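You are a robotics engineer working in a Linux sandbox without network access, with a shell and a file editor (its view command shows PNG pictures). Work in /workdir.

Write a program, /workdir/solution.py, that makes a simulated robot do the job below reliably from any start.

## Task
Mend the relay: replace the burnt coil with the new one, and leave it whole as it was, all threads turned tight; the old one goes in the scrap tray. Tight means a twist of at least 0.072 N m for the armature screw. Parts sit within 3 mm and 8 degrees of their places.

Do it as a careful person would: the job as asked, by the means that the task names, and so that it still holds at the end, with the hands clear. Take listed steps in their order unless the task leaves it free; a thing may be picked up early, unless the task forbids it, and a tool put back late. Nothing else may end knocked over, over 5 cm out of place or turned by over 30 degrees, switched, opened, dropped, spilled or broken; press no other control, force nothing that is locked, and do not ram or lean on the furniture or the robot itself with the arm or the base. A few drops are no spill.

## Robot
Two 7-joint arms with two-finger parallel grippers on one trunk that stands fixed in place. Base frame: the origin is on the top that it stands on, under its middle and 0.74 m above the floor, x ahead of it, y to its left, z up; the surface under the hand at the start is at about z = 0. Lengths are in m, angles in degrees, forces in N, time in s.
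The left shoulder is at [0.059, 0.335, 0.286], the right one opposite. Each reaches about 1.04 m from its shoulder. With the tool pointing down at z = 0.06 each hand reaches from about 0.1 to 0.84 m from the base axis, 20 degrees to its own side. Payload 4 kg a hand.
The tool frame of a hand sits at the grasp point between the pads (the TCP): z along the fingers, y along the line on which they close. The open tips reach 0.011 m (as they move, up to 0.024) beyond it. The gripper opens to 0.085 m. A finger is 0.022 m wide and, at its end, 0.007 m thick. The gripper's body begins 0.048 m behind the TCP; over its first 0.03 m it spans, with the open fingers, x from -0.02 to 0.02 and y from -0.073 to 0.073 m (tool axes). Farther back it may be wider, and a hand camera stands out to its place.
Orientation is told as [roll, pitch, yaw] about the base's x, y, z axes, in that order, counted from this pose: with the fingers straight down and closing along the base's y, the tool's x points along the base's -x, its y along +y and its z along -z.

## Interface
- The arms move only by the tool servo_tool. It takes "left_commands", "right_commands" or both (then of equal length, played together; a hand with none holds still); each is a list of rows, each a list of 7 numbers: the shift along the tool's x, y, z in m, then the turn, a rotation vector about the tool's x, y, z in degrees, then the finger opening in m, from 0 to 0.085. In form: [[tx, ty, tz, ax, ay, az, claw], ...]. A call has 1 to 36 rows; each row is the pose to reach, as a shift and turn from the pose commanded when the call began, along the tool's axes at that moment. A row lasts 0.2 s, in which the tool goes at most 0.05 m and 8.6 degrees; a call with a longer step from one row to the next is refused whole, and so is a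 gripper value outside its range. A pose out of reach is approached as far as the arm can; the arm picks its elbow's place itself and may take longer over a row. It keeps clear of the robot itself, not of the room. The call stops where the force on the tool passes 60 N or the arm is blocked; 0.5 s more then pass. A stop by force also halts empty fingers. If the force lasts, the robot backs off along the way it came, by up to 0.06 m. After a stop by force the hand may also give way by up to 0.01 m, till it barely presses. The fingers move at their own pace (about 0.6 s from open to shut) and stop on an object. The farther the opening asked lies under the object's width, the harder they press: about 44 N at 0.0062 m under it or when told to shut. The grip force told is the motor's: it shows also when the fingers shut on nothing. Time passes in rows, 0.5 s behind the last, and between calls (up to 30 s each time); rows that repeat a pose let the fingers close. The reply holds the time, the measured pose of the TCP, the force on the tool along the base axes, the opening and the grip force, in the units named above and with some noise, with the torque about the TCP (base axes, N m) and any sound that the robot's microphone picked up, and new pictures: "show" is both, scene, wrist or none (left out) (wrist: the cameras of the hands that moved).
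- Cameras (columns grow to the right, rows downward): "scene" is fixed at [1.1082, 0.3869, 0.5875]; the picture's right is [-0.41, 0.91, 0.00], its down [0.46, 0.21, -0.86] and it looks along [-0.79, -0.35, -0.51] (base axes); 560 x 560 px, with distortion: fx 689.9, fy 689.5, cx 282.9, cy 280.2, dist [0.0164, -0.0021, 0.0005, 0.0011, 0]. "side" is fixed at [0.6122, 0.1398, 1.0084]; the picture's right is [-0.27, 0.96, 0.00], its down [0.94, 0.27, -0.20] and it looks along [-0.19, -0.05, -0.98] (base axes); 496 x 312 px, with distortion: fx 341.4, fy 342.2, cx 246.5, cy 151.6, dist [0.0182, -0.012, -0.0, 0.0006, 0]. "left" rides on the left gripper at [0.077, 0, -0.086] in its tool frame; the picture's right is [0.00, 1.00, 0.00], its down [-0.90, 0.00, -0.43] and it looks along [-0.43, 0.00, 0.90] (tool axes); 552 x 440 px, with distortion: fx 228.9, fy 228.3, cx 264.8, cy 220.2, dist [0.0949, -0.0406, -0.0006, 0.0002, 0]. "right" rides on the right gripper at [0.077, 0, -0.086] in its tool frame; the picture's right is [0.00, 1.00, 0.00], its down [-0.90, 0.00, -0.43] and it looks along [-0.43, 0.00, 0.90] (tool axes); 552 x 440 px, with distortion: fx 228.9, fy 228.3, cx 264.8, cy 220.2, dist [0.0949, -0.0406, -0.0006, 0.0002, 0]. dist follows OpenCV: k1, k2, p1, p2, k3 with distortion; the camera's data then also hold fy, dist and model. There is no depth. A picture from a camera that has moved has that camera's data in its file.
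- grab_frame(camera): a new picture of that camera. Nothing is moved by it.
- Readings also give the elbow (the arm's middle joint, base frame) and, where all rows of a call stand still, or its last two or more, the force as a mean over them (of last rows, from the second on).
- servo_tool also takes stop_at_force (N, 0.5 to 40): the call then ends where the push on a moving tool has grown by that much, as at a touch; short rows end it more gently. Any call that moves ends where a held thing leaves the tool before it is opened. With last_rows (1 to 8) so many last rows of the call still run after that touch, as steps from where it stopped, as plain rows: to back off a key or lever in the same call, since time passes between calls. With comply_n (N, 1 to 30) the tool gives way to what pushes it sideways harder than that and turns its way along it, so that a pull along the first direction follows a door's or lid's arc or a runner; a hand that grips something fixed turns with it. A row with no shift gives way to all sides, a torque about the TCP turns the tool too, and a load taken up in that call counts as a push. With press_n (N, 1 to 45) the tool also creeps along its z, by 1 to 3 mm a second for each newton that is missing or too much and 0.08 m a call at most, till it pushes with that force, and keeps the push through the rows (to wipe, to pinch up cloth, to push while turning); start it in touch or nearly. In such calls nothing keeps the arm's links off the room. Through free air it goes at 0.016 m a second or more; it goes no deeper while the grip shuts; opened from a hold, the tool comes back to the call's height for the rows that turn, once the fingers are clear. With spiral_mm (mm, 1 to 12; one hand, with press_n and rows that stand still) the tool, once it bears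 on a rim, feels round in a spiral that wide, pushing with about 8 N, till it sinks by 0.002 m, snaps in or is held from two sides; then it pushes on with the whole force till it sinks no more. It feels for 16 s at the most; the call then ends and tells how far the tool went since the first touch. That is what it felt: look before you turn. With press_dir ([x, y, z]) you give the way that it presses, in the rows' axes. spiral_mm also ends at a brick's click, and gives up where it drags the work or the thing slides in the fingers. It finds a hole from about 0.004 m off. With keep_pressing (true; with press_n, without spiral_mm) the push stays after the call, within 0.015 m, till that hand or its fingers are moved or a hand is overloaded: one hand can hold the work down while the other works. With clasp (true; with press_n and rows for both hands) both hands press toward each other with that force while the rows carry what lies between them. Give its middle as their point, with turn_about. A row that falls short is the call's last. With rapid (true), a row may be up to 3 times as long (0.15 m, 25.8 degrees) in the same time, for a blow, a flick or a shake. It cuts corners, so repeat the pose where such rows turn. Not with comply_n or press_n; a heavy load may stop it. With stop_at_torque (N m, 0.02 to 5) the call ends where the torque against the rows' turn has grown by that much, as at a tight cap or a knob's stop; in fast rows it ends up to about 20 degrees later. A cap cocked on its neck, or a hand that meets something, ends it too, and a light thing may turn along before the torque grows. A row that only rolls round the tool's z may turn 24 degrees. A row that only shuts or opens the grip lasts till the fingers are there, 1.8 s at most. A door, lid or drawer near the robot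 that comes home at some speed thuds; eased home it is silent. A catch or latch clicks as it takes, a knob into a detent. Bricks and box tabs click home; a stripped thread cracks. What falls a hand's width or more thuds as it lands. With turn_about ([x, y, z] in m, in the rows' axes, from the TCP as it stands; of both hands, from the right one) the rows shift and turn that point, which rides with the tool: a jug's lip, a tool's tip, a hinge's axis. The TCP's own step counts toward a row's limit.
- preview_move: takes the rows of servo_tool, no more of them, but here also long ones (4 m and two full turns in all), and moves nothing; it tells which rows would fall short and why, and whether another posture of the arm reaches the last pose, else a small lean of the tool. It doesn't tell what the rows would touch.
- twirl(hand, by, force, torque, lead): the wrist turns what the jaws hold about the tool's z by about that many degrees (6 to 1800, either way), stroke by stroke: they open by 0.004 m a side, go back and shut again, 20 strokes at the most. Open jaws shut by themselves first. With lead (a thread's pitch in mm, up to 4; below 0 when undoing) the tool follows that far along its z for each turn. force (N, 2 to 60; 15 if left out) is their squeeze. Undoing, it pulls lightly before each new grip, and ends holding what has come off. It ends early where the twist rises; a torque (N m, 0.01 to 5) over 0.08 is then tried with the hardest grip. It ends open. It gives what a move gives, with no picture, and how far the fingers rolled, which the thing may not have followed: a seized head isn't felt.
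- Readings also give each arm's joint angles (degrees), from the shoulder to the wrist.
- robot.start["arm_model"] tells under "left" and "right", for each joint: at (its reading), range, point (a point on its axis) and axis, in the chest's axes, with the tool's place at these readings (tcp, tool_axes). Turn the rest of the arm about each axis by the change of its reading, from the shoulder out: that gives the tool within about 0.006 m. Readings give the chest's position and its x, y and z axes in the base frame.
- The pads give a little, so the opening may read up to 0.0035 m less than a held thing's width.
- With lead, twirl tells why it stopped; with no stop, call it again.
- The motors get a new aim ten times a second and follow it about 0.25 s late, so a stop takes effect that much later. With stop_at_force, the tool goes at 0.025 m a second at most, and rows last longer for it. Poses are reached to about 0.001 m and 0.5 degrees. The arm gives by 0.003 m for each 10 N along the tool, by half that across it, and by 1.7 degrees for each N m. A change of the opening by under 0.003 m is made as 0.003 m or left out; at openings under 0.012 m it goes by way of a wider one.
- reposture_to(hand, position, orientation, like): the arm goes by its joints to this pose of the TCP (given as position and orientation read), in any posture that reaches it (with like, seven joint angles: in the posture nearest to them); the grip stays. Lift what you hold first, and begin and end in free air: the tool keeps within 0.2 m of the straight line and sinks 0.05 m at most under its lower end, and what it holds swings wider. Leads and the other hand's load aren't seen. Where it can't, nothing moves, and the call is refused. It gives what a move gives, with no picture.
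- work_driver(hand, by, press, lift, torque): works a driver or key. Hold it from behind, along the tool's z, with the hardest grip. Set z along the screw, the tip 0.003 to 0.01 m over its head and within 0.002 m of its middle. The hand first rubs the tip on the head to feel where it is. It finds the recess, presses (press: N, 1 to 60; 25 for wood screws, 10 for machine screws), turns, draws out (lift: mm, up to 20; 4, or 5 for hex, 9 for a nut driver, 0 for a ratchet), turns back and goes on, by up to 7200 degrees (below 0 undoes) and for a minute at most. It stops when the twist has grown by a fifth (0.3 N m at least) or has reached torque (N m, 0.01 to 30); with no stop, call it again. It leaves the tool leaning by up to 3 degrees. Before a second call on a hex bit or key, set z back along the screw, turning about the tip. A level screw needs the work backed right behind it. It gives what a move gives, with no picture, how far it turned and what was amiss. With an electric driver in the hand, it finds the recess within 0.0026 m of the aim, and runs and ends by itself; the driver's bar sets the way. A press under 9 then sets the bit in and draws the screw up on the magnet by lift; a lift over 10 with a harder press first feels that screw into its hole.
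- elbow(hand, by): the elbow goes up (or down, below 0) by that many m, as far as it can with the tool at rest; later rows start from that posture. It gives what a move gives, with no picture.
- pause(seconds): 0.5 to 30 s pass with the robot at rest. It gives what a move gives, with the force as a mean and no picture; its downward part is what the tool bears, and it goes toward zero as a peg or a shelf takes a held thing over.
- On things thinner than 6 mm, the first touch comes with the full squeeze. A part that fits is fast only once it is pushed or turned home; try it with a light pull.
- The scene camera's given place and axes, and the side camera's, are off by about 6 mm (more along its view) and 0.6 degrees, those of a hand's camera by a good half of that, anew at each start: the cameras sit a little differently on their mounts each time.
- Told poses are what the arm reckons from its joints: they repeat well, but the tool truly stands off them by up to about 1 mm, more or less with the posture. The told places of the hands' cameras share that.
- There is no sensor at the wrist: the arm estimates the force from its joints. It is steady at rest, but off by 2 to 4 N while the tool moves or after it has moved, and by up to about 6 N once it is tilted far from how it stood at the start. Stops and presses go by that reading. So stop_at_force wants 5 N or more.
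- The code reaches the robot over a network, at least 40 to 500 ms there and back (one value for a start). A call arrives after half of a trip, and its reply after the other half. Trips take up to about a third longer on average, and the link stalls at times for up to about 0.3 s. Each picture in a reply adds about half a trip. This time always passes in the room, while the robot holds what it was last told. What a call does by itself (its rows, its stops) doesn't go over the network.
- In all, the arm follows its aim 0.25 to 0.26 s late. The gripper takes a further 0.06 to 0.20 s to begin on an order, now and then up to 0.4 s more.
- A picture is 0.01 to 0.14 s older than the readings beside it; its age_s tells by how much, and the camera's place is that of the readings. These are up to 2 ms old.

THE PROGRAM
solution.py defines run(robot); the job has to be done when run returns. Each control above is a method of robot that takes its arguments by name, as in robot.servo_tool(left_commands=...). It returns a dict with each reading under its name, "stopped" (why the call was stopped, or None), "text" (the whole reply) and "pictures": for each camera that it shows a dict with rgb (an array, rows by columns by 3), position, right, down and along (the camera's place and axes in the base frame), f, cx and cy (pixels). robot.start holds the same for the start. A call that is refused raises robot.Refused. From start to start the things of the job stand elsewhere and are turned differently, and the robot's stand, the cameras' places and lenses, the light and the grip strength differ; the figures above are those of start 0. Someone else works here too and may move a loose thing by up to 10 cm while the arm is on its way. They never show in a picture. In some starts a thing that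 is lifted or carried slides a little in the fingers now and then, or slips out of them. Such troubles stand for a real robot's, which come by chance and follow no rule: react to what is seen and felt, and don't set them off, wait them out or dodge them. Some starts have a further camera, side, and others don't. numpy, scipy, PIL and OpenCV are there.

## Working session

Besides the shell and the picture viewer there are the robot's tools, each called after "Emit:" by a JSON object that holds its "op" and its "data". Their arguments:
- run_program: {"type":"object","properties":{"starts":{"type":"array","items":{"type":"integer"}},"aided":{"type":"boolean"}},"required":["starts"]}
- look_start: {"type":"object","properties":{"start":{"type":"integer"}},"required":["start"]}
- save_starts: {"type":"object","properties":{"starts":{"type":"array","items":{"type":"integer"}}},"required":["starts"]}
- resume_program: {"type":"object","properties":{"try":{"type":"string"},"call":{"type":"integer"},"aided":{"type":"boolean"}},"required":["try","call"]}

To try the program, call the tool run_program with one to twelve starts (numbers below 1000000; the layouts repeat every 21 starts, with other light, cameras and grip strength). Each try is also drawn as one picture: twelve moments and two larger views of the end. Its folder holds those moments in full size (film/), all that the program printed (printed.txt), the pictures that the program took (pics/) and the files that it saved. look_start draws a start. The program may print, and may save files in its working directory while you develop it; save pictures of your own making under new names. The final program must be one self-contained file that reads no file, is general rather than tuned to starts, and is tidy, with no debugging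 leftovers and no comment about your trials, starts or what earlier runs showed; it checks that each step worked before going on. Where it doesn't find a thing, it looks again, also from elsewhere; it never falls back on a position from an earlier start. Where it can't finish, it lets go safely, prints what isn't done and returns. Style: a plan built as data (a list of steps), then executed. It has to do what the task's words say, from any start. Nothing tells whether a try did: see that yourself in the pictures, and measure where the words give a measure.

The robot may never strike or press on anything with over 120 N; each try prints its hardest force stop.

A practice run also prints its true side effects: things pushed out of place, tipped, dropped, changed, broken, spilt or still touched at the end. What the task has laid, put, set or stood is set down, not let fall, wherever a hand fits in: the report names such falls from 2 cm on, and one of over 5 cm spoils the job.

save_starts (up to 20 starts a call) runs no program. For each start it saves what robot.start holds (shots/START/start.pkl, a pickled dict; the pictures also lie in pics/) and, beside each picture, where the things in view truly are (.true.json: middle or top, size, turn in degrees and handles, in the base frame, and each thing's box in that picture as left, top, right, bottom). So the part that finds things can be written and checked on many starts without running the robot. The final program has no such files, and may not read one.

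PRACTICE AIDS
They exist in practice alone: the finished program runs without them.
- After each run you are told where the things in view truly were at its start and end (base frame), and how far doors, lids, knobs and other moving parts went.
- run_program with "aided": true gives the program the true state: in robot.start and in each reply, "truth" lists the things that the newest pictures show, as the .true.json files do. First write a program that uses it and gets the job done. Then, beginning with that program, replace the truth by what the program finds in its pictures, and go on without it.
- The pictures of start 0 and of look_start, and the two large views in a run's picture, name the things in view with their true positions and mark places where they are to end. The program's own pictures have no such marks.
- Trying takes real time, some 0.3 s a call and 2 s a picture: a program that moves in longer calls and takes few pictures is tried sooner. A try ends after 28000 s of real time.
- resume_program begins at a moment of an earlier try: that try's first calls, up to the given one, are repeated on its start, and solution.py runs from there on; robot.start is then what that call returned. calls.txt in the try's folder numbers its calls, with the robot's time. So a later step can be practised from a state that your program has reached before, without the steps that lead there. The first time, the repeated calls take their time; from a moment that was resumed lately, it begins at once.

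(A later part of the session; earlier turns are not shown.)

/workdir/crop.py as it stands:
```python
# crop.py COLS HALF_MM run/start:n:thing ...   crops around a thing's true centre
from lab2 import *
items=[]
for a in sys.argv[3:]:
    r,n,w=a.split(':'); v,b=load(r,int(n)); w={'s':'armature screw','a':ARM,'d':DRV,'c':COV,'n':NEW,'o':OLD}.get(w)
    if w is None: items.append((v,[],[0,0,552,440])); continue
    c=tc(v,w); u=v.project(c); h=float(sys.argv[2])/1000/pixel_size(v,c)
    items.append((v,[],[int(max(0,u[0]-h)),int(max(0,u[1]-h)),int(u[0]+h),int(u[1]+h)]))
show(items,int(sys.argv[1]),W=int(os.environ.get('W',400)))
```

View /workdir/m.png

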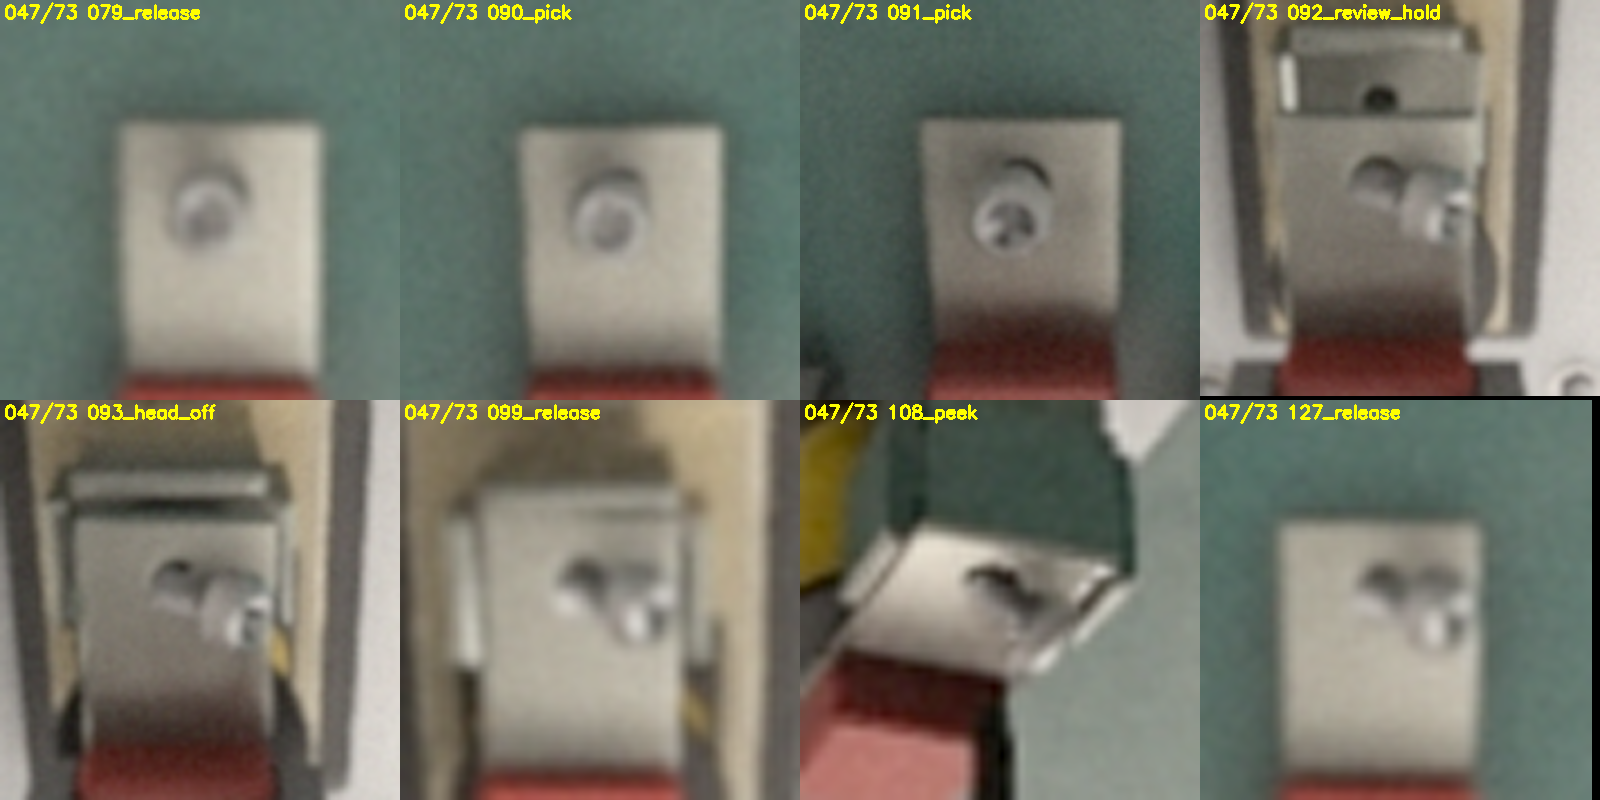

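```bash
cd /workdir; W=200 ./lg 047/82 0 20 | grep "AT\|match" | head -20; W=200 ./lg 047/82 280 420 | head -90
```

```text
[0 t0] AT coil [0.813, 0.036, 0.029] yaw 101.0 tilt 0
[0 t0] AT relay armature [0.502, 0.07, 0.084] yaw -180.0 tilt 0
[0 t0] AT relay cover [0.5, 0.07, 0.06] yaw -180.0 tilt 0
[0 t0] AT burnt coil [0.506, 0.07, 0.053] yaw -180.0 tilt 0
[0 t0] AT leaflet [0.484, -0.224, 0.133] yaw -179.0 tilt 0
[0 t0] AT scrap tray [0.254, 0.007, 0.015] yaw -172.0 tilt 0
[0 t0] AT cross screwdriver [0.217, 0.191, 0.015] yaw 30.0 tilt 0
[3 t13] AT kitting board [0.715, 0.038, 0.008] yaw 164.0 tilt 0
[8 t29] match relay lost 001_survey 0.83 d [-0.03 0.03 0.] 
[8 t29] match relay lost 002_survey 0.58 d [0.02 -0. 0.] 
[8 t29] match relay lost 003_survey 0.73 d [-0.01 0. 0.] 
[14 t59] match tray lost 002_survey 0.77 d [0.01 0.01 0.] err [-0.93 -1.36 -0.75] yaw -0.2 tilt 0/0
[14 t59] match tray lost 003_survey 0.74 d [0. 0.04 0.] err [-0.51 -0.12 -0.75] yaw -0.3 tilt 0/0
[14 t59] match tray lost 008_measure 0.65 d [-3.36 -1.26 0.] err [-0.9 -1.16 -0.75] yaw -0.0 tilt 0/0
[14 t59] match driver lost 002_survey 0.54 d [0.03 -0.02 0.] err [-1.79 -1.24 -5.97] yaw 0.1 tilt 1/0
[14 t59] match driver lost 003_survey 0.51 d [0.13 0.03 0.] err [-0.65 -0.21 -3.9] yaw -0.2 tilt 0/0
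[14 t59] match new coil lost 001_survey 0.67 d [-0.06 -0.06 0.] err [5.8 -4.33 -8.44] yaw -10.5 tilt 0/0
[14 t59] match new coil lost 001_survey 0.41 d [0.12 -0.07 0.] err [-3.21 -4.05 -11.55] yaw -10.9 tilt 90/0
[14 t59] match new coil lost 001_survey 0.66 d [-10.89 4.38 0.02] err [5.77 -4.17 -8.44] yaw -10.5 tilt 0/0
[14 t59] match new coil lost 004_measure 0.47 d [18.13 -2.38 -32.] err [-287.99 31.45 -8.44] yaw -10.0 tilt 180/0
[283 t732] lower driver -0.2 [199.47 180.08] q [75. 48. 0. 88. -0. 43. -44.] err [-1.28 -0.84 -3.5] yaw 0.3 tilt 0/1
[284 t734] AT cross screwdriver [0.217, 0.191, 0.015] yaw 30.0 tilt 0
[286 t737] match driver parked 070_release 0.64 d [1.64 1.37 0.] err [0.89 0.28 -3.26] yaw 0.1 tilt 0/0
[286 t737] == ready_coil
[292 t750] match new coil loose 071_pick 0.61 d [-13.54 5.92 1.47] err [0.51 0.5 -6.97] yaw 1.3 tilt 1/0
[293 t756] match new coil loose 072_pick 0.73 d [-1.74 0.26 5.49] err [-1.23 0.76 -1.48] yaw 0.6 tilt 2/0
[299 t767] match new coil loose 073_pick 0.73 d [0.27 -0. 1.68] err [-0.96 0.76 0.2] yaw 0.1 tilt 0/0
[300 t770] close left True 0.0356 [-0.8, 2.3, 4.0] [-0.1, 32.9, 158.3] q [21. 63. -0. 61. 0. 24. 0.]
[301 t772] INHAND coil left [-5.56 0.5 16.29] belief [-6.68 0. 15.21] yaw 101.0 tilt 2 z 0.04
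[302 t773] spot new coil [480. 260.33 0.29] 45
[306 t788] lower new coil 1.4 [479.8 263.2] q [-47. 57. -51. 116. 22. 22. 71.] err [-0.64 1.67 0.59] yaw -0.8 tilt 0/2
[307 t790] AT coil [0.481, 0.259, 0.021] yaw 45.0 tilt 0
[309 t793] match new coil parked 076_release 0.36 d [0.94 -1.35 0.] err [-0.06 -0.01 0.2] yaw 1.1 tilt 0/0
[309 t793] match new coil loose 076_release 0.58 d [-0.29 0.02 0.] err [21.4 -190.37 32.2] yaw 43.7 tilt 0/0
[309 t793] search new coil 076_release 0.58 [502.4 68.63 53.2] err [21.4 -190.37 32.2] yaw 43.7 tilt 0/0
[312 t803] match new coil loose 077_pick 0.71 d [2.75 1.38 0.] err [24.15 -188.99 32.2] yaw -38.8 tilt 0/0
[313 t808] match new coil loose 078_pick 0.58 d [-13.27 -1.02 -24.] err [10.89 -190.01 8.2] yaw 45.0 tilt 0/0
[313 t808] TROUBLE Retry the new coil has been moved ['ready_coil:1576', 'set_aside:1566', 'lift:1546', 'pick:1371', 'look:1356']
[313 t808] == recover
[314 t812] == ready_coil
[316 t815] match new coil loose 079_pick 0.54 d [-14.38 -5.07 -8.] err [-3.49 -195.08 0.2] yaw -36.8 tilt 180/0
[316 t815] TROUBLE Retry the new coil has been moved ['ready_coil:1576', 'set_aside:1566', 'lift:1546', 'pick:1362', 'look:1356']
[316 t815] == recover
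[317 t818] == ready_coil
[320 t825] match new coil loose 080_pick 0.65 d [-7.13 0.41 4.] err [-10.62 -194.67 4.2] yaw -44.5 tilt 166/0
[321 t830] TROUBLE Retry the left hand was stopped: stopped in row 3 (left hand): the force on the tool changed by as much as was asked; the commanded pose now lies on the row's line, as far along as 
[321 t830] == recover
[322 t832] == ready_coil
[325 t844] match new coil loose 081_pick 0.67 d [-1.01 11.69 -0.81] err [-11.63 -182.98 3.39] yaw 44.9 tilt 168/0
[326 t850] TROUBLE Retry the left hand was stopped: stopped in row 3 (left hand): the force on the tool changed by as much as was asked; the commanded pose now lies on the row's line, as far along as 
[326 t850] == recover
[327 t852] == ready_coil
[330 t859] match new coil loose 082_pick 0.46 d [0.49 9.24 0.] err [-11.14 -173.75 3.39] yaw -44.6 tilt 168/0
[331 t864] match new coil loose 083_pick 0.36 d [2.25 2.58 0.82] err [-8.89 -171.17 4.21] yaw -44.6 tilt 166/0
[331 t864] match new coil loose 083_pick 0.48 d [0.01 0.02 0.] err [25.8 -188.66 32.2] yaw -42.0 tilt 0/0
[331 t864] match new coil loose 083_pick 0.39 d [-2.71 10.58 4.99] err [0.81 -123.35 1.09] yaw 7.6 tilt 99/0
[331 t864] search new coil 083_pick 0.48 [506.8 70.34 53.2] err [25.8 -188.66 32.2] yaw -42.0 tilt 0/0
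[331 t864] TROUBLE Retry the new coil has been moved ['ready_coil:1576', 'set_aside:1566', 'lift:1546', 'pick:1371', 'look:1356']
[331 t864] == recover
[332 t871] == ready_coil
[335 t877] match new coil loose 084_pick 0.51 d [-17.59 -1.63 -28.2] err [8.2 -190.29 4.] yaw 25.6 tilt 13/0
[335 t877] TROUBLE Retry the new coil has been moved ['ready_coil:1576', 'set_aside:1566', 'lift:1546', 'pick:1362', 'look:1356']
[335 t877] == recover
[336 t880] == ready_coil
[338 t884] match new coil loose 085_pick 0.66 d [-5.34 -6.24 4.21] err [2.86 -196.53 8.21] yaw -44.6 tilt 180/0
[338 t884] TROUBLE Retry the new coil has been moved ['ready_coil:1576', 'set_aside:1566', 'lift:1546', 'pick:1362', 'look:1356']
[338 t884] == recover
[339 t887] == ready_coil
[342 t892] match new coil loose 086_pick 0.30 d [-10.7 14.27 -8.01] err [-7.84 -182.26 0.2] yaw -33.0 tilt 180/0
[342 t892] match new coil loose 086_pick 0.44 d [0.43 -0.1 0.] err [25.07 -188.49 32.2] yaw 42.9 tilt 0/0
[342 t892] match new coil loose 086_pick 0.48 d [-23.26 1.04 8.] err [26.06 -145.23 5.09] yaw 20.7 tilt 90/0
[342 t892] match new coil loose 086_pick 0.41 d [2.17 -19.81 8.24] err [45.7 -161.26 8.42] yaw 29.1 tilt 178/0
[342 t892] search new coil 086_pick 0.44 [506.07 70.51 53.2] err [25.07 -188.49 32.2] yaw 42.9 tilt 0/0
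[342 t892] TROUBLE Retry the new coil has been moved ['ready_coil:1576', 'set_aside:1566', 'lift:1546', 'pick:1362', 'look:1356']
[342 t892] == recover
[343 t899] TEXT ['left hand out of reach, approached as far as the arm can: row 6 (row 6: joint 6 at its end (1 is at the shoulder); short by 0.009 m and 0.0 degrees)']
[343 t899] == ready_coil
[345 t904] match new coil loose 087_pick 0.42 d [-0.75 -0.11 0.] err [24.31 -188.6 32.2] yaw 44.6 tilt 0/0
[345 t904] match new coil loose 087_pick 0.63 d [4.11 0.27 -32.] err [42.24 -203.63 0.2] yaw -43.1 tilt 180/0
[345 t904] search new coil 087_pick 0.63 [523.24 55.37 21.2] err [42.24 -203.63 0.2] yaw -43.1 tilt 180/0
[345 t904] TROUBLE Retry the new coil has been moved ['ready_coil:1576', 'set_aside:1566', 'lift:1546', 'pick:1362', 'look:1356']
[345 t904] == recover
[346 t908] == ready_coil
[349 t914] match new coil loose 088_pick 0.35 d [4.85 3.1 0.] err [47.1 -200.53 0.2] yaw -44.0 tilt 180/0
[349 t914] match new coil loose 088_pick 0.45 d [-0.15 0.58 0.] err [24.45 -188.42 32.2] yaw -37.0 tilt 0/0
[349 t914] search new coil 088_pick 0.45 [505.45 70.58 53.2] err [24.45 -188.42 32.2] yaw -37.0 tilt 0/0
[349 t914] TROUBLE Retry the new coil has been moved ['ready_coil:1576', 'set_aside:1566', 'lift:1546', 'pick:1362', 'look:1356']
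[349 t914] == recover
[350 t918] TEXT ['left hand out of reach, approached as far as the arm can: row 4 (row 4: joint 6 at its end (1 is at the shoulder); short by 0.011 m and 0.0 degrees)']
[350 t918] == ready_coil
[352 t924] match new coil loose 089_pick 0.50 d [1.88 0.62 -24.12] err [26.33 -187.8 8.08] yaw -37.9 tilt 180/0
[352 t924] TROUBLE Retry the new coil has been moved ['ready_coil:1576', 'set_aside:1566', 'lift:1546', 'pick:1362', 'look:1356']
[352 t924] == recover
[353 t927] == ready_coil
[356 t934] match new coil loose 090_pick 0.29 d [-1.94 0.14 0.] err [24.39 -187.65 8.08] yaw -39.1 tilt 180/0
[356 t934] match new coil loose 090_pick 0.66 d [-0.67 12.85 -24.] err [24.29 -186.32 8.2] yaw -36.2 tilt 4/0
[356 t934] search new coil 090_pick 0.66 [505.29 72.68 29.2] err [24.29 -186.32 8.2] yaw -36.2 tilt 4/0
[357 t940] TROUBLE Retry the left hand was stopped: stopped in row 3 (left hand): the force on the tool changed by as much as was asked; the commanded pose now lies on the row's line, as far along as 
[357 t940] == recover
[358 t943] == ready_coil
[360 t949] match new coil loose 091_pick 0.51 d [0.28 0.04 0.] err [24.57 -186.27 8.2] yaw 43.0 tilt 4/0
[361 t955] match new coil loose 092_pick 0.57 d [-12.29 -4.19 0.] err [12.28 -190.46 8.2] yaw 44.4 tilt 0/0
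[366 t964] match new coil loose 093_pick 0.66 d [-13.15 -0.06 -0.36] err [-0.86 -190.52 7.84] yaw -44.6 tilt 1/0
[366 t964] TROUBLE Retry the new coil has shifted ['ready_coil:1576', 'set_aside:1566', 'lift:1546', 'pick:1381']
[366 t964] == recover
[367 t968] == ready_coil
[370 t971] match new coil loose 094_pick 0.63 d [-3.94 -6.38 0.36] err [-4.8 -196.9 8.2] yaw -25.8 tilt 180/0
[370 t971] TROUBLE Retry the new coil has been moved ['ready_coil:1576', 'set_aside:1566', 'lift:1546', 'pick:1362', 'look:1356']
[370 t971] == recover
[371 t975] == ready_coil
```

```bash
cd /workdir; W=552 ./py crop.py 3 60 047/82:76:f 047/82:76:n 047/82:76:o 047/82:77:f 047/82:77:o 047/82:73:n; cat dev/m_view.py
```

```text
# ---------------------------------------------------------------- pictures

class View:
    """A picture of a hand's camera."""

    def __init__(self, picture, hand):
        self.hand, self.tool, self.fingers = hand, hand.pose, fingers(hand.width)
        self.rgb = picture['rgb'].astype(np.float32)
        self.soft = np.sqrt(self.rgb + 4)
        self.size = vec(*self.rgb.shape[1::-1])
        self.focal = vec(picture['f'], picture.get('fy', picture['f']))
        self.middle = vec(picture['cx'], picture['cy'])
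        self.distortion = vec(*picture.get('dist', [0] * 5))

    @property
    def pose(self):
        return self.tool @ self.hand.mount

    def pixels(self, points):
        """Where points given in the camera's axes show."""
        depth = np.maximum(points[..., 2], 1e-3)
        x, y = points[..., 0] / depth, points[..., 1] / depth
        r = np.minimum(x * x + y * y, 2.5)
        k1, k2, p1, p2, k3 = self.distortion
        gain = 1 + r * (k1 + r * (k2 + r * k3))
        return np.stack([x * gain + 2 * p1 * x * y + p2 * (r + 2 * x * x),
                         y * gain + p1 * (r + 2 * y * y) + 2 * p2 * x * y], -1) * self.focal + self.middle

    def project(self, points):
        return self.pixels(apply(inv(self.pose), points))

    def apart(self, point, other):
        """How far apart two points show: sideways, and up or down."""
        ray = point - self.pose[:3, 3]
        across = np.cross(ray, (0, 0, 1))
        return abs(np.array([axis / norm(axis) for axis in (across, np.cross(ray, across))]) @ (other - point))

    def rays(self, pixels):
        matrix = np.array([[self.focal[0], 0, self.middle[0]], [0, self.focal[1], self.middle[1]], [0, 0, 1]])
        q = cv2.undistortPoints(np.array(pixels, float).reshape(-1, 1, 2), matrix, self.distortion)[:, 0]
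        return np.c_[q, np.ones(len(q))]

    def on_level(self, pixels, height):
        """Where the rays of these pixels meet a level plane."""
        rays = self.rays(pixels) @ self.pose[:3, :3].T
        return self.pose[:3, 3] + rays * (height - self.pose[2, 3]) / np.minimum(rays[:, 2:], -1e-3)

    def sees(self, points):
        """Which of these points are in the picture and not behind the fingers."""
        uv = self.project(points)
        inside = ((uv > 5) & (uv < self.size - 5)).all(1)
        return inside & ~hidden(self.fingers, apply(inv(self.tool), points), self.hand.mount[:3, 3])

    def visible(self, solids, pose, points, others):
        shown = self.sees(apply(pose, points))
        for blockers, place in [(solids, pose), *others]:
            to_local = inv(place)
            shown &= ~hidden(blockers, apply(to_local @ pose, points), apply(to_local, self.pose[:3, 3]))
        return shown

    def outline(self, solids, pose, spacing, others=()):
        """Visible edge points of a shape, so many pixels apart, and the edges' normals in the picture."""
        eye = apply(inv(pose), self.pose[:3, 3])
        parts = [s.edges(eye, spacing * max(norm(eye), 0.1) / self.focal[0]) for s in solids]
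        points, ways = (np.vstack([part[i] for part in parts]) for i in (0, 1))
        along = self.project(apply(pose, points + 1e-3 * ways)) - self.project(apply(pose, points))
        length = np.linalg.norm(along, axis=1)
        keep = length > 0.3e-3 * self.focal[0] / max(norm(eye), 0.2)
        if others is not None:
            keep &= self.visible(solids, pose, points, others)
        return points[keep], along[keep, ::-1] * (1, -1) / length[keep, None]

    def nearest_edges(self, pixels, normals, reach):
        """Offset along each normal to the likeliest edge, and that edge's strength."""
        steps = np.arange(-reach - 1.5, reach + 1.51, 0.5)
        across = normals[:, None, None] * steps[:, None, None]
        along = (normals[:, ::-1] * (1, -1))[:, None, None] * vec(-1.5, 0, 1.5)[:, None]
        profile = sample(self.soft, pixels[:, None, None] + across + along, cv2.INTER_CUBIC).mean(2)
        slope = np.linalg.norm(profile[:, 3:] - profile[:, :-3], axis=2)
        steps = (steps[3:] + steps[:-3]) / 2
        peaks = slope[:, 1:-1] * ((slope[:, 1:-1] >= slope[:, :-2]) & (slope[:, 1:-1] > slope[:, 2:]))
        best = np.argmax(np.sqrt(peaks) * np.exp(-0.25 * (steps[1:-1] / (0.6 * reach)) ** 2), 1)
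        rows = np.arange(len(best))
        a, b, c = (slope[rows, best + i] for i in range(3))
        return steps[best + 1] + np.clip(0.25 * (a - c) / np.minimum(a - 2 * b + c, -1e-6), -0.5, 0.5), peaks[rows, best]

    def open(self):
        """1 where the picture shows the room, 0 on the fingers and along the border."""
        columns, rows = (np.arange(2, n, 4) for n in self.size)
        pixels = np.stack(np.meshgrid(columns, rows), -1).reshape(-1, 2)
        free = self.sees(apply(self.pose, self.rays(pixels))).reshape(len(rows), -1)
        return cv2.resize(free.astype(np.float32), self.rgb.shape[1::-1])

    def tones(self):
        """For each pixel: red against green, green against blue, and brightness against the picture's usual."""
        r, g, b = cv2.split(cv2.GaussianBlur(self.rgb, None, 0.7) + 2)
        return (r - g) / (r + g), (g - b) / (g + b), (r + g + b) / np.median((r + g + b)[self.open > 0.5])

    def tints(self):
        """For each colour, how well each pixel has it, from 0 to 1."""
        warm, golden, light = self.tones
        grey = ramp(warm, -0.1, -0.05) * ramp(warm, 0.16, 0.1) * ramp(golden, 0.3, 0.2)
        maps = {'red': ramp(warm, 0.13, 0.21) * ramp(golden, 0.3, 0.2),
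                'yellow': ramp(golden, 0.17, 0.3) * ramp(warm, -0.05, 0.02) * ramp(warm, 0.26, 0.19),
                'brown': ramp(warm, 0.06, 0.11) * ramp(warm, 0.32, 0.26) * ramp(light, 1.3, 0.9),
                'dark': np.maximum(grey * ramp(light, 1.3, 0.9), ramp(light, 0.5, 0.35)),
                'pale': grey * ramp(light, 1.0, 1.3),
                'green': cv2.erode(ramp(warm, -0.005, -0.03) * self.open, np.ones((13, 13))),
                'steel': grey * ramp(warm, -0.035, -0.01),
                'white': grey * ramp(light, 1.4, 1.6)}
        return {colour: tint * self.open for colour, tint in maps.items()}

    def slopes(self):
        """For each of eight directions, how strong an edge runs across it near each pixel."""
        soft = cv2.GaussianBlur(self.soft, None, 0.8)
        dx, dy = (cv2.Sobel(soft, -1, i, 1 - i, scale=0.2) for i in (1, 0))
        maps = [np.linalg.norm(dx * math.cos(a) + dy * math.sin(a), axis=2) for a in np.arange(8) * np.pi / 8]
        maps = [np.maximum(maps[i] - 1.5 * maps[i - 4], 0) * self.open for i in range(8)]
        return np.array([cv2.GaussianBlur(cv2.dilate(m, np.ones((3, 3))), None, 0.7) for m in maps])

    def lines(self):
        """The same for edges that are faint but long and straight, with the picture's grain taken off."""
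        x, y = np.meshgrid(*[np.arange(-9, 10)] * 2)
        maps = []
        for a in np.arange(8) * np.pi / 8:
            across, along = x * math.cos(a) + y * math.sin(a), y * math.cos(a) - x * math.sin(a)
            kernel = across * np.exp(-0.5 * (across / 1.1) ** 2 - 0.5 * (along / 4) ** 2)
            maps.append(np.linalg.norm(cv2.filter2D(self.soft, -1, 2 * kernel / abs(kernel).sum()), axis=2))
        maps = np.array([cv2.dilate(m, np.ones((3, 3))) for m in maps])
        return np.maximum(maps - 1.2 * np.median(maps[:, self.tints['green'] > 0.5]) - 0.5 * np.roll(maps, 4, 0), 0)

    def clutter(self, points):
        """The share of these points that shows something other than bare table."""
        cells = self.cells(points, np.zeros((1, 3)))
        return np.maximum(ramp(self.slopes.max(0)[cells], 0.5, 1.0), self.tints['white'][cells]).mean()

    def blobs(self, colour):
        """Middle and area of each patch of a colour."""
        _, _, stats, middles = cv2.connectedComponentsWithStats((self.tints[colour] > 0.5).astype(np.uint8))
        return [(m, area) for m, area in zip(middles[1:], stats[1:, cv2.CC_STAT_AREA]) if area > 8]

    def cells(self, points, shifts):
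        uv = np.clip(self.project(points + shifts[:, None]), 0, self.size - 1).round().astype(int)
        return uv[..., 1], uv[..., 0]

    def silhouette(self, part, pose, shifts):
        """How well the part's silhouette stands out from the green table, for each of the shifts."""
        eye, size = self.pose[:3, 3], norm(part.high - part.low)
        way = apply(pose, part.middle) - eye
        across = np.linalg.svd([way])[2][1:]
        points = eye + way + grid(0.6 * size, 0.04 * size, across)
        covered = hidden(part.solids, apply(inv(pose), points + 0.2 * (points - eye)), apply(inv(pose), eye))
        model, seen = covered - covered.mean(), self.tones[0][self.cells(points, shifts)]
        seen = seen - seen.mean(1, keepdims=True)
        return seen @ model / (norm(model) * np.sqrt((seen * seen + 1e-4).sum(1)))

    def likeness(self, part, pose, shifts=np.zeros((1, 3)), others=()):
        """How much the picture looks like the part at this pose, from 0 to 1, for each of the shifts."""
        if part.tiny:
            return self.silhouette(part, pose, shifts)
        others = [(part.unseen, pose), *others]
        points, normals = self.outline(part.solids, pose, 5, others)
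        direction = np.round(np.arctan2(normals[:, 1], normals[:, 0]) * 8 / np.pi).astype(int) % 8
        cells = self.cells(apply(pose, points), shifts)
        strength = np.tanh((self.lines if part.clear else self.slopes)[(direction, *cells)] / part.faint)
        scores = [strength.sum(1) / (len(points) + 8)]
        if part.clear:
            weights = 1 + (apply(pose, points)[:, 2] > apply(pose, part.points)[:, 2].max() - 0.002)
            counted = weights * self.tints['green'][cells]
            return (counted * strength).sum(1) / (0.5 * counted.sum(1) + 0.5 * weights.sum() + 12)
        for colour, skin in part.paint.items():
            skin = skin[self.visible(part.solids, pose, skin, others)]
            if len(skin) > 3:
                scores.append(self.tints[colour][self.cells(apply(pose, skin), shifts)].mean(1))
        return scores[0] * (0.2 + 0.8 * np.mean(scores[1:], 0) if scores[1:] else 1)


def ramp(x, zero, one):
    return np.clip((x - zero) / (one - zero), 0, 1)


def sample(image, pixels, method=cv2.INTER_LINEAR):
    rows = pixels.astype(np.float32).reshape(len(pixels), -1, 2)
    found = cv2.remap(image, rows, None, method, borderMode=cv2.BORDER_REPLICATE)
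    return found.reshape(*pixels.shape[:-1], -1)


def nudge(x):
    return frame(x[:3], rot(*x[3:6]))


def fit_edges(sightings, freedom, reaches=(4, 3, 2, 1.5, 1.5), faint=1.0):
    """Parameters, a priori zero within freedom, that put shapes' edges on those in the pictures.

    A sighting is (view, solids, place, others): place(x) gives the shape's pose for the
    parameters x, and others are the (solids, pose) that may stand in front of it.
    """
    freedom = vec(*freedom)
    x, free = 0 * freedom, np.flatnonzero(freedom)
    for reach in reaches:
        rows = [np.zeros((0, len(free) + 2))]
        for view, solids, place, others in sightings:
            points, normals = view.outline(solids, place(x), 4, others)
            if len(points):
                pixels = view.project(apply(place(x), points))
                moved = [view.project(apply(place(x + 1e-3 * freedom * (np.arange(len(x)) == i)), points))
                         for i in free]
                slopes = ((np.array(moved) - pixels) * normals).sum(2) * 1e3
                rows.append(np.column_stack([*view.nearest_edges(pixels, normals, reach), *slopes]))
        rows = np.vstack(rows)
        offset, strength, J = rows[:, 0], rows[:, 1], rows[:, 2:]
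        step = np.zeros(len(free))
        for _ in range(6):
            weight = np.minimum(strength / faint, 1) / (1 + ((offset - J @ step) / (0.3 * reach)) ** 2) ** 2
            step = np.linalg.solve(J.T @ (weight[:, None] * J) + np.eye(len(free)),
                                   J.T @ (weight * offset) - x[free] / freedom[free])
        x[free] += step * freedom[free]
    return x
```

View /workdir/m.png

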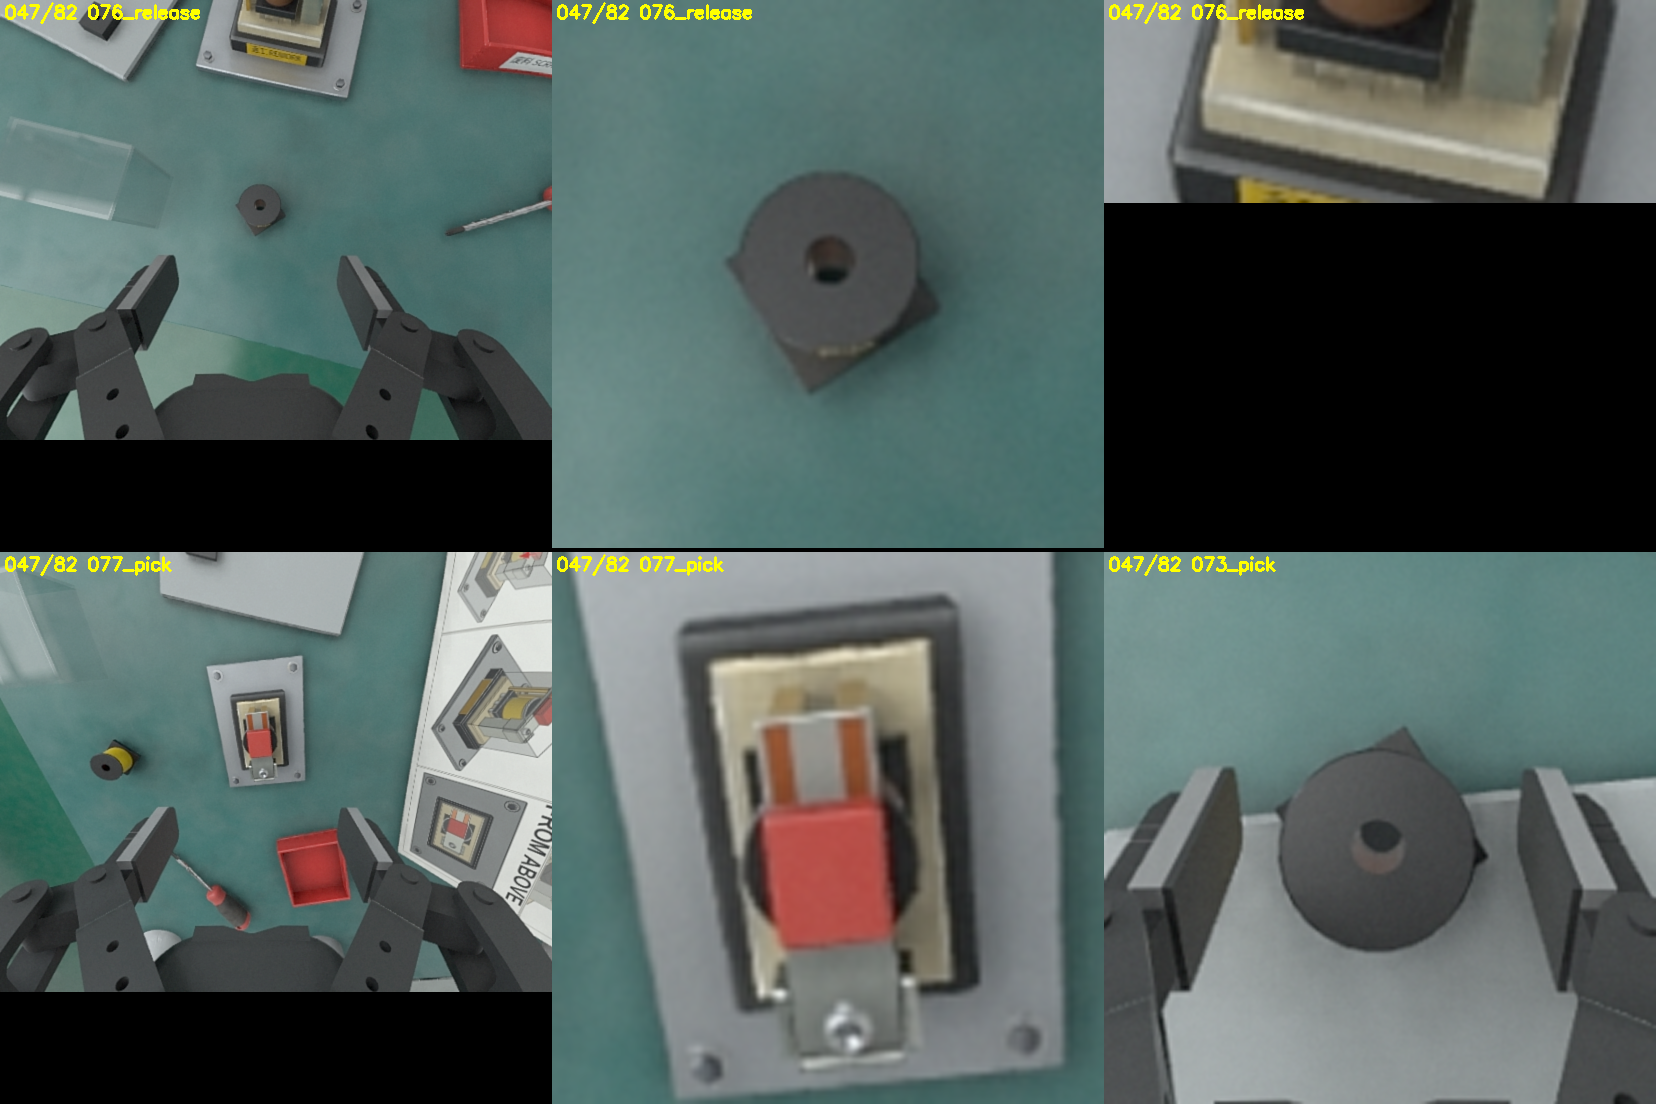

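```bash
cd /workdir; cat dev/m_shape.py; W=170 ./lg 047/88 255 385 | grep -v "== \|search" | head -70
```

```text
# ---------------------------------------------------------------- shapes (given in mm, kept in m)

class Box:
    def __init__(self, x, y, z, colour=None):
        self.low, self.high = np.array([x, y, z], float).T / 1000
        self.colour = colour

    def edges(self, eye, gap):
        """Points on the edges that face the eye, and the edges' directions."""
        points, ways = [], []
        for a, b, c in ((0, 1, 2), (1, 2, 0), (2, 0, 1)):
            count = int((self.high[a] - self.low[a]) / gap + 0.3)
            for i, u in ((-1, self.low[b]), (1, self.high[b])):
                for j, w in ((-1, self.low[c]), (1, self.high[c])):
                    if i * (eye[b] - u) > 0 or j * (eye[c] - w) > 0 or self.colour == 'clear':
                        p = np.zeros((count, 3))
                        p[:, a], p[:, b], p[:, c] = spread(self.low[a], self.high[a], count), u, w
                        points.append(p)
                        ways.append(np.tile(np.eye(3)[a], (count, 1)))
        return np.vstack(points or [np.zeros((0, 3))]), np.vstack(ways or [np.zeros((0, 3))])

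    def skin(self, gap):
        ticks = [np.r_[a, spread(a, b, max(1, int((b - a) / gap))), b] for a, b in zip(self.low, self.high)]
        grid = np.stack(np.meshgrid(*ticks), -1).reshape(-1, 3)
        return grid[((grid == self.low) | (grid == self.high)).sum(1) == 1]

    def hides(self, points, eye):
        way = eye - points + 1e-12
        a, b = (self.low + 2e-5 - points) / way, (self.high - 2e-5 - points) / way
        return np.maximum(np.minimum(a, b).max(1), 0) < np.minimum(np.maximum(a, b).min(1), 1)


class Underside(Box):
    """A flat face that shows from well below only, and then is all that shows of its part."""

    def faces(self, eye):
        return eye[2] < -0.6 * norm(eye)

    def edges(self, eye, gap):
        return super().edges(eye, gap) if self.faces(eye) else (np.zeros((0, 3)),) * 2

    def hides(self, points, eye):
        over = (points[:, :2] > self.low[:2] - 0.001) & (points[:, :2] < self.high[:2] + 0.001)
        return over.all(1) & (points[:, 2] > self.high[2] + 0.001) & self.faces(eye)


class Round:
    """A cylinder or cone along z; rims tells which of its two ends show as a line."""

    def __init__(self, radius, z, colour=None, at=(0, 0), rims=(True, True)):
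        self.radius, self.z, self.at = np.ones(2) * radius / 1000, vec(*z) / 1000, vec(*at) / 1000
        self.colour, self.rims = colour, rims
        self.low = vec(*(self.at - self.radius.max()), self.z[0])
        self.high = vec(*(self.at + self.radius.max()), self.z[1])

    def ring(self, radius, z, gap):
        angle = np.linspace(0, 2 * np.pi, max(6, int(2 * np.pi * radius / gap)), endpoint=False)
        out = np.c_[np.cos(angle), np.sin(angle), 0 * angle]
        return vec(*self.at, z) + radius * out, np.cross((0, 0, 1), out)

    def edges(self, eye, gap):
        parts = [self.ring(r, z, gap) for r, z, shown in zip(self.radius, self.z, self.rims) if shown]
        side = eye[:2] - self.at
        slope = (self.radius[1] - self.radius[0]) / (self.z[1] - self.z[0])
        graze = (self.radius[0] + slope * (eye[2] - self.z[0])) / max(norm(side), 1e-9)
        for sign in (-1, 1) if abs(graze) < 0.9 else ():
            angle = math.atan2(side[1], side[0]) + sign * math.acos(graze)
            a, b = np.c_[self.at + np.outer(self.radius, (math.cos(angle), math.sin(angle))), self.z]
            u = spread(0, 1, int(norm(b - a) / gap + 0.3))
            parts.append((a + np.outer(u, b - a), np.tile((b - a) / norm(b - a), (len(u), 1))))
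        return tuple(np.vstack([np.zeros((0, 3))] + [part[i] for part in parts]) for i in (0, 1))

    def skin(self, gap):
        u = spread(0, 1, max(1, int((self.z[1] - self.z[0]) / gap)))
        rings = list(zip(np.interp(u, (0, 1), self.radius), np.interp(u, (0, 1), self.z)))
        rings += [(0.65 * r, z) for r, z in zip(self.radius, self.z)]
        return np.vstack([self.ring(r, z, gap)[0] for r, z in rings])

    def hides(self, points, eye):
        way, q = eye - points + 1e-12, points[:, :2] - self.at
        slope = (self.radius[1] - self.radius[0]) / (self.z[1] - self.z[0])
        r, dr = self.radius[0] - 2e-5 + slope * (points[:, 2] - self.z[0]), slope * way[:, 2]
        u, v = ((z - points[:, 2]) / way[:, 2] for z in self.z + (2e-5, -2e-5))
        first, last = np.maximum(np.minimum(u, v), 0), np.minimum(np.maximum(u, v), 1)
        a = (way[:, :2] ** 2).sum(1) - dr * dr
        b = (q * way[:, :2]).sum(1) - r * dr
        c = (q * q).sum(1) - r * r
        nearest = np.clip(-b / np.where(abs(a) < 1e-12, 1e-12, a), first, last)
        return (first < last) & np.any([a * t * t + 2 * b * t + c < 0 for t in (first, nearest, last)], 0)


def spread(low, high, count):
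    return low + (high - low) * (np.arange(count) + 1) / (count + 1)


def hidden(solids, points, eye):
    return np.any([np.zeros(len(points), bool)] + [s.hides(points, eye) for s in solids if s.colour != 'clear'], 0)


def fingers(width):
    """What of the gripper may be in its camera's way."""
    half, tip = 500 * width, 22 - 14 * (width / 0.085) ** 2
    solids = [Box((-40, 30), (-45, 45), (-80, -50))]
    for s in (-1, 1):
        solids.append(Box((-12, 12), sorted((s * (half - 0.3), s * (half + 10))), (tip - 40, tip + 1)))
        solids.append(Box((-21, 21), sorted((s * (half + 1), s * 75)), (-70, tip - 33)))
    return solids


def hand_points(width):
    """Points all over the gripper, its camera and the wrist."""
    boxes = fingers(width)[1:] + [Box((-35, 35), (-42, 42), (-130, -75)), Box((58, 96), (-22, 22), (-108, -70))]
    corners = [corner for box in boxes for corner in itertools.product(*zip(box.low, box.high))]
    return np.vstack([corners, Round(48, (-300, -130)).skin(0.03), *(box.skin(0.015) for box in boxes)])


def grid(span, step, axes=np.eye(3)[:2]):
    ticks = np.arange(-round(span / step), round(span / step) + 1) * step
    return np.stack(np.meshgrid(*[ticks] * len(axes)), -1).reshape(-1, len(axes)) @ axes


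class Part:
    """A thing's shape, and what is known of its pose in the base frame.

    solids show in pictures and unseen ones only take up room. mark is the colour, middle and size
    of the patch that gives it away, period the turn after which it looks the same, faint the
    strength of its edges, sure the likeness that counts as seeing it, rests its poses on a level
    top, the proper one first, and twin the turn end for end after which it looks nearly the same.
    Its state is lost, loose (found as it happens to lie), parked (put on the bare table), held or
    fitted (in the relay).
    """

    def __init__(self, name, solids, unseen=(), mark=None, period=360, faint=1.0, sure=0.42, rests=(STILL,), twin=None):
        self.name, self.solids, self.unseen = name, solids, unseen
        self.period, self.faint, self.sure, self.rests, self.twin = period, faint, sure, rests, twin
        self.colour, self.mark, self.patch = (mark[0], vec(*mark[1]) / 1000, mark[2] / 1000) if mark else (None,) * 3
        bulk = [*solids, *unseen]
        self.low, self.high = np.min([s.low for s in bulk], 0), np.max([s.high for s in bulk], 0)
        self.middle = (self.low + self.high) / 2
        self.points = np.vstack([s.skin(0.009) for s in bulk])
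        self.clear, self.tiny, self.paint = solids[0].colour == 'clear', norm(self.high - self.low) < 0.02, {}
        for s in solids:
            if s.colour and not self.clear:
                skin = s.skin(0.12 * norm(s.high - s.low))
                self.paint[s.colour] = np.vstack([self.paint.get(s.colour, skin[:0]), skin])
        self.pose = None
        self.state = 'lost'

    @property
    def centre(self):
        return apply(self.pose, self.middle)

    def lose(self):
        self.state = 'lost'


class Relief:
    """The heights of some parts on the table, grown sideways by a margin."""

    def __init__(self, parts, top, margin):
        heights = np.full((400, 400), top, np.float32)
        for part in parts:
            points = apply(part.pose, part.points)
            np.maximum.at(heights, self.cells(points), points[:, 2])
        self.heights = cv2.dilate(heights, cv2.getStructuringElement(cv2.MORPH_ELLIPSE, [2 * round(margin / 0.004) + 1] * 2))

    @staticmethod
    def cells(points):
        return tuple(np.clip((points[:, :2] + (0.3, 0.7)) / 0.004, 0, 399).astype(int).T)

    def sunk(self, points):
        """How deep the deepest of these points lies under the relief."""
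        return (self.heights[self.cells(points)] - points[:, 2]).max()
[255 t669] close right True 0.0276 [-2.5, -0.7, 0.0] [0.5, -45.2, 97.6] q [46. 43. -6. 94. -71. 30. -72.]
[261 t684] hold 069_review_hold 0.59 err [-0.76 -0.24 -3.83] yaw -0.7 tilt 0/1
[266 t695] lower driver -0.5 [316.03 185.08] q [64. 53. 1. 77. -1. 50. -98.] err [-0.88 0.18 -4.26] yaw -0.7 tilt 0/1
[267 t697] AT cross screwdriver [0.332, 0.175, 0.015] yaw -35.0 tilt 0
[269 t700] match driver parked 070_release 0.67 d [1.3 0.21 0.] err [-0.14 -0.87 -2.8] yaw -0.6 tilt 0/0
[275 t715] match new coil loose 071_pick 0.58 d [0.14 -2.21 0.81] err [-0.59 -0.39 1.69] yaw 8.7 tilt 14/16
[276 t721] match new coil loose 072_pick 0.58 d [3.73 4.61 -7.45] err [3.14 4.22 -5.77] yaw -0.8 tilt 2/16
[282 t731] match new coil loose 073_pick 0.72 d [-4.6 -1.91 7.44] err [-1.47 0.31 0.67] yaw 1.5 tilt 14/16
[282 t731] TROUBLE Retry the new coil has shifted ['ready_coil:1576', 'set_aside:1566', 'lift:1546', 'pick:1381']
[287 t742] match new coil loose 074_pick 0.59 d [-1.7 -4.46 -3.99] err [-3.17 -4.15 -3.32] yaw 0.5 tilt 180/16
[287 t742] TROUBLE Retry the new coil has been moved ['ready_coil:1576', 'set_aside:1566', 'lift:1546', 'pick:1362', 'look:1356']
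[291 t753] match new coil loose 075_pick 0.43 d [5.96 -0.08 7.99] err [2.79 -4.23 4.67] yaw -0.5 tilt 180/16
[292 t758] match new coil loose 076_pick 0.68 d [10.28 -1.61 -3.06] err [13.07 -5.84 1.61] yaw 5.9 tilt 165/16
[298 t769] match new coil loose 077_pick 0.62 d [8.47 -0.62 -0.92] err [21.54 -7.46 1.69] yaw -1.6 tilt 166/16
[298 t769] TROUBLE Retry the new coil has shifted ['ready_coil:1576', 'set_aside:1566', 'lift:1546', 'pick:1381']
[303 t778] match new coil loose 078_pick 0.63 d [-10.63 3.28 0.] err [10.91 -4.17 0.69] yaw 8.2 tilt 166/16
[304 t783] match new coil loose 079_pick 0.66 d [4.42 -1.3 -0.01] err [15.33 -5.48 0.68] yaw 8.5 tilt 166/16
[310 t794] match new coil loose 080_pick 0.60 d [6.34 -1.72 -0.] err [21.67 -7.2 1.68] yaw -3.3 tilt 166/16
[310 t794] TROUBLE Retry the new coil has shifted ['ready_coil:1576', 'set_aside:1566', 'lift:1546', 'pick:1381']
[315 t803] match new coil loose 081_pick 0.62 d [-11.28 2.7 0.] err [10.39 -4.5 1.68] yaw 7.0 tilt 166/16
[316 t809] match new coil loose 082_pick 0.64 d [6.14 -1.87 -0.] err [16.53 -6.36 1.68] yaw 9.7 tilt 166/16
[322 t820] match new coil loose 083_pick 0.59 d [5.46 0.31 0.] err [21.99 -6.06 1.68] yaw 0.8 tilt 166/16
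[322 t820] TROUBLE Retry the new coil has shifted ['ready_coil:1576', 'set_aside:1566', 'lift:1546', 'pick:1381']
[327 t828] match new coil loose 084_pick 0.61 d [-10.87 1.87 0.] err [11.12 -4.19 0.68] yaw 10.9 tilt 166/16
[328 t834] match new coil loose 085_pick 0.65 d [4.44 -0.46 -0.] err [15.57 -4.65 0.68] yaw 10.1 tilt 166/16
[334 t844] match new coil loose 086_pick 0.54 d [4.06 -3.45 -0.29] err [19.63 -7.09 1.38] yaw 15.2 tilt 163/16
[335 t848] MOVED kitting board [0.784, 0.166, 0.008] yaw -166.0 tilt 0
[335 t848] close left True 0.0363 [-2.0, -1.8, 6.5] [-0.6, -30.1, -26.1] q [2. 69. 6. 47. -29. 40. -136.]
[336 t850] INHAND coil left [9.37 0.51 0.18] belief [-6.06 0. 12.77] yaw 153.0 tilt 3 z 0.033
[337 t851] REVIEW new coil 087_review_hold [-6.07 -0.18 1.6] [-0.05 -1.59 0.01] err [22.85 -12.09 -1.17] yaw 4.0 tilt 167/3
[337 t851] spot new coil [465.21 295.09 18.56] -45
[345 t873] lower new coil -11.8 [478.9 307.3] q [73. 66. 54. 130. 17. -2. -104.] err [-5.34 -1.2 -25.23] yaw 18.9 tilt 90/79
[346 t874] AT coil [0.478, 0.312, 0.018] yaw -130.0 tilt 90
[348 t877] match new coil parked 089_release 0.77 d [-8.79 -6.47 0.] err [-6.79 -8.59 0.56] yaw 1.0 tilt 90/90
[352 t888] match new coil parked 090_pick 0.50 d [3.79 1.71 0.] err [-3. -6.89 0.56] yaw 1.9 tilt 90/90
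[353 t893] match new coil parked 091_pick 0.40 d [-0.85 0.77 0.] err [-3.86 -6.11 0.56] yaw 1.1 tilt 90/90
[353 t893] match new coil loose 091_pick 0.41 d [-1.91 -5.14 0.] err [82.39 -144.86 3.67] yaw -11.9 tilt 0/90
[353 t893] match new coil loose 091_pick 0.28 d [9.23 -1.66 0.] err [-1.89 -10.23 0.56] yaw -4.2 tilt 90/90
[359 t906] match new coil parked 092_pick 0.32 d [-0.69 -7.84 0.] err [-4.54 -13.96 0.56] yaw 11.7 tilt 90/90
[359 t906] TROUBLE Retry the new coil has shifted ['ready_coil:1576', 'set_aside:1566', 'lift:1546', 'pick:1381']
[364 t921] match new coil parked 093_pick 0.67 d [-3.35 3.96 0.] err [-7.89 -10. 0.56] yaw -0.7 tilt 90/90
[365 t926] match new coil parked 094_pick 0.71 d [0.18 -0.55 0.] err [-7.71 -10.56 0.56] yaw 1.0 tilt 90/90
[370 t935] match new coil parked 095_pick 0.45 d [0.11 0.26 0.] err [-7.6 -10.29 0.56] yaw 0.8 tilt 90/90
[371 t937] close left True 0.034 [0.7, 0.1, -1.6] [0.1, 0.0, 50.8] q [1. 40. -4. 113. 6. 28. 120.]
[372 t939] INHAND coil left [-13.05 0.44 5.2] belief [-0.38 0. 4.64] yaw 125.0 tilt 90 z 0.03
[373 t940] REVIEW new coil 096_review_hold [-13.55 0.02 10.51] [0. -4.64 0.02] err [0.87 0.42 -10.15] yaw 16.8 tilt 85/90
[373 t940] spot new coil [465.21 275.09 18.56] -45
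[374 t943] SLIDE coil left [-36.3 -0.43 37.7] belief [-13.93 0.02 15.15] yaw 44.0 tilt 0 z 0.021
[374 t943] STOPPED stopped in row 5 (left hand): the held thing left the tool; the commanded pose is now the measured one
[374 t943] TROUBLE Slipped the new coil slipped from the left hand ['ready_coil:1576', 'set_aside:1567', 'set_down:1487', 'bring:1420', 'hover:1411', 'carry:1407', 'move:
[375 t944] AT coil [0.495, 0.304, 0.021] yaw 44.0 tilt 0
[378 t955] match new coil lost 097_find 0.64 d [-0.01 -0.05 0.] err [-0.26 -0.42 0.67] yaw -8.9 tilt 0/0
[378 t955] match new coil lost 097_find 0.37 d [7.14 10.01 0.] err [89.38 -187.21 -2.44] yaw -39.6 tilt 90/0
[378 t955] match new coil lost 097_find 0.58 d [6.98 -1.47 0.02] err [-0.34 -0.46 0.67] yaw 21.4 tilt 0/0
[381 t964] match new coil lost 098_find 0.66 d [-0.32 -0.08 0.] err [-0.59 -0.51 0.67] yaw 0.1 tilt 0/0
[385 t971] match new coil loose 099_pick 0.62 d [1.48 -0.55 6.8] err [0.89 -1.06 7.47] yaw 0.2 tilt 2/0
```

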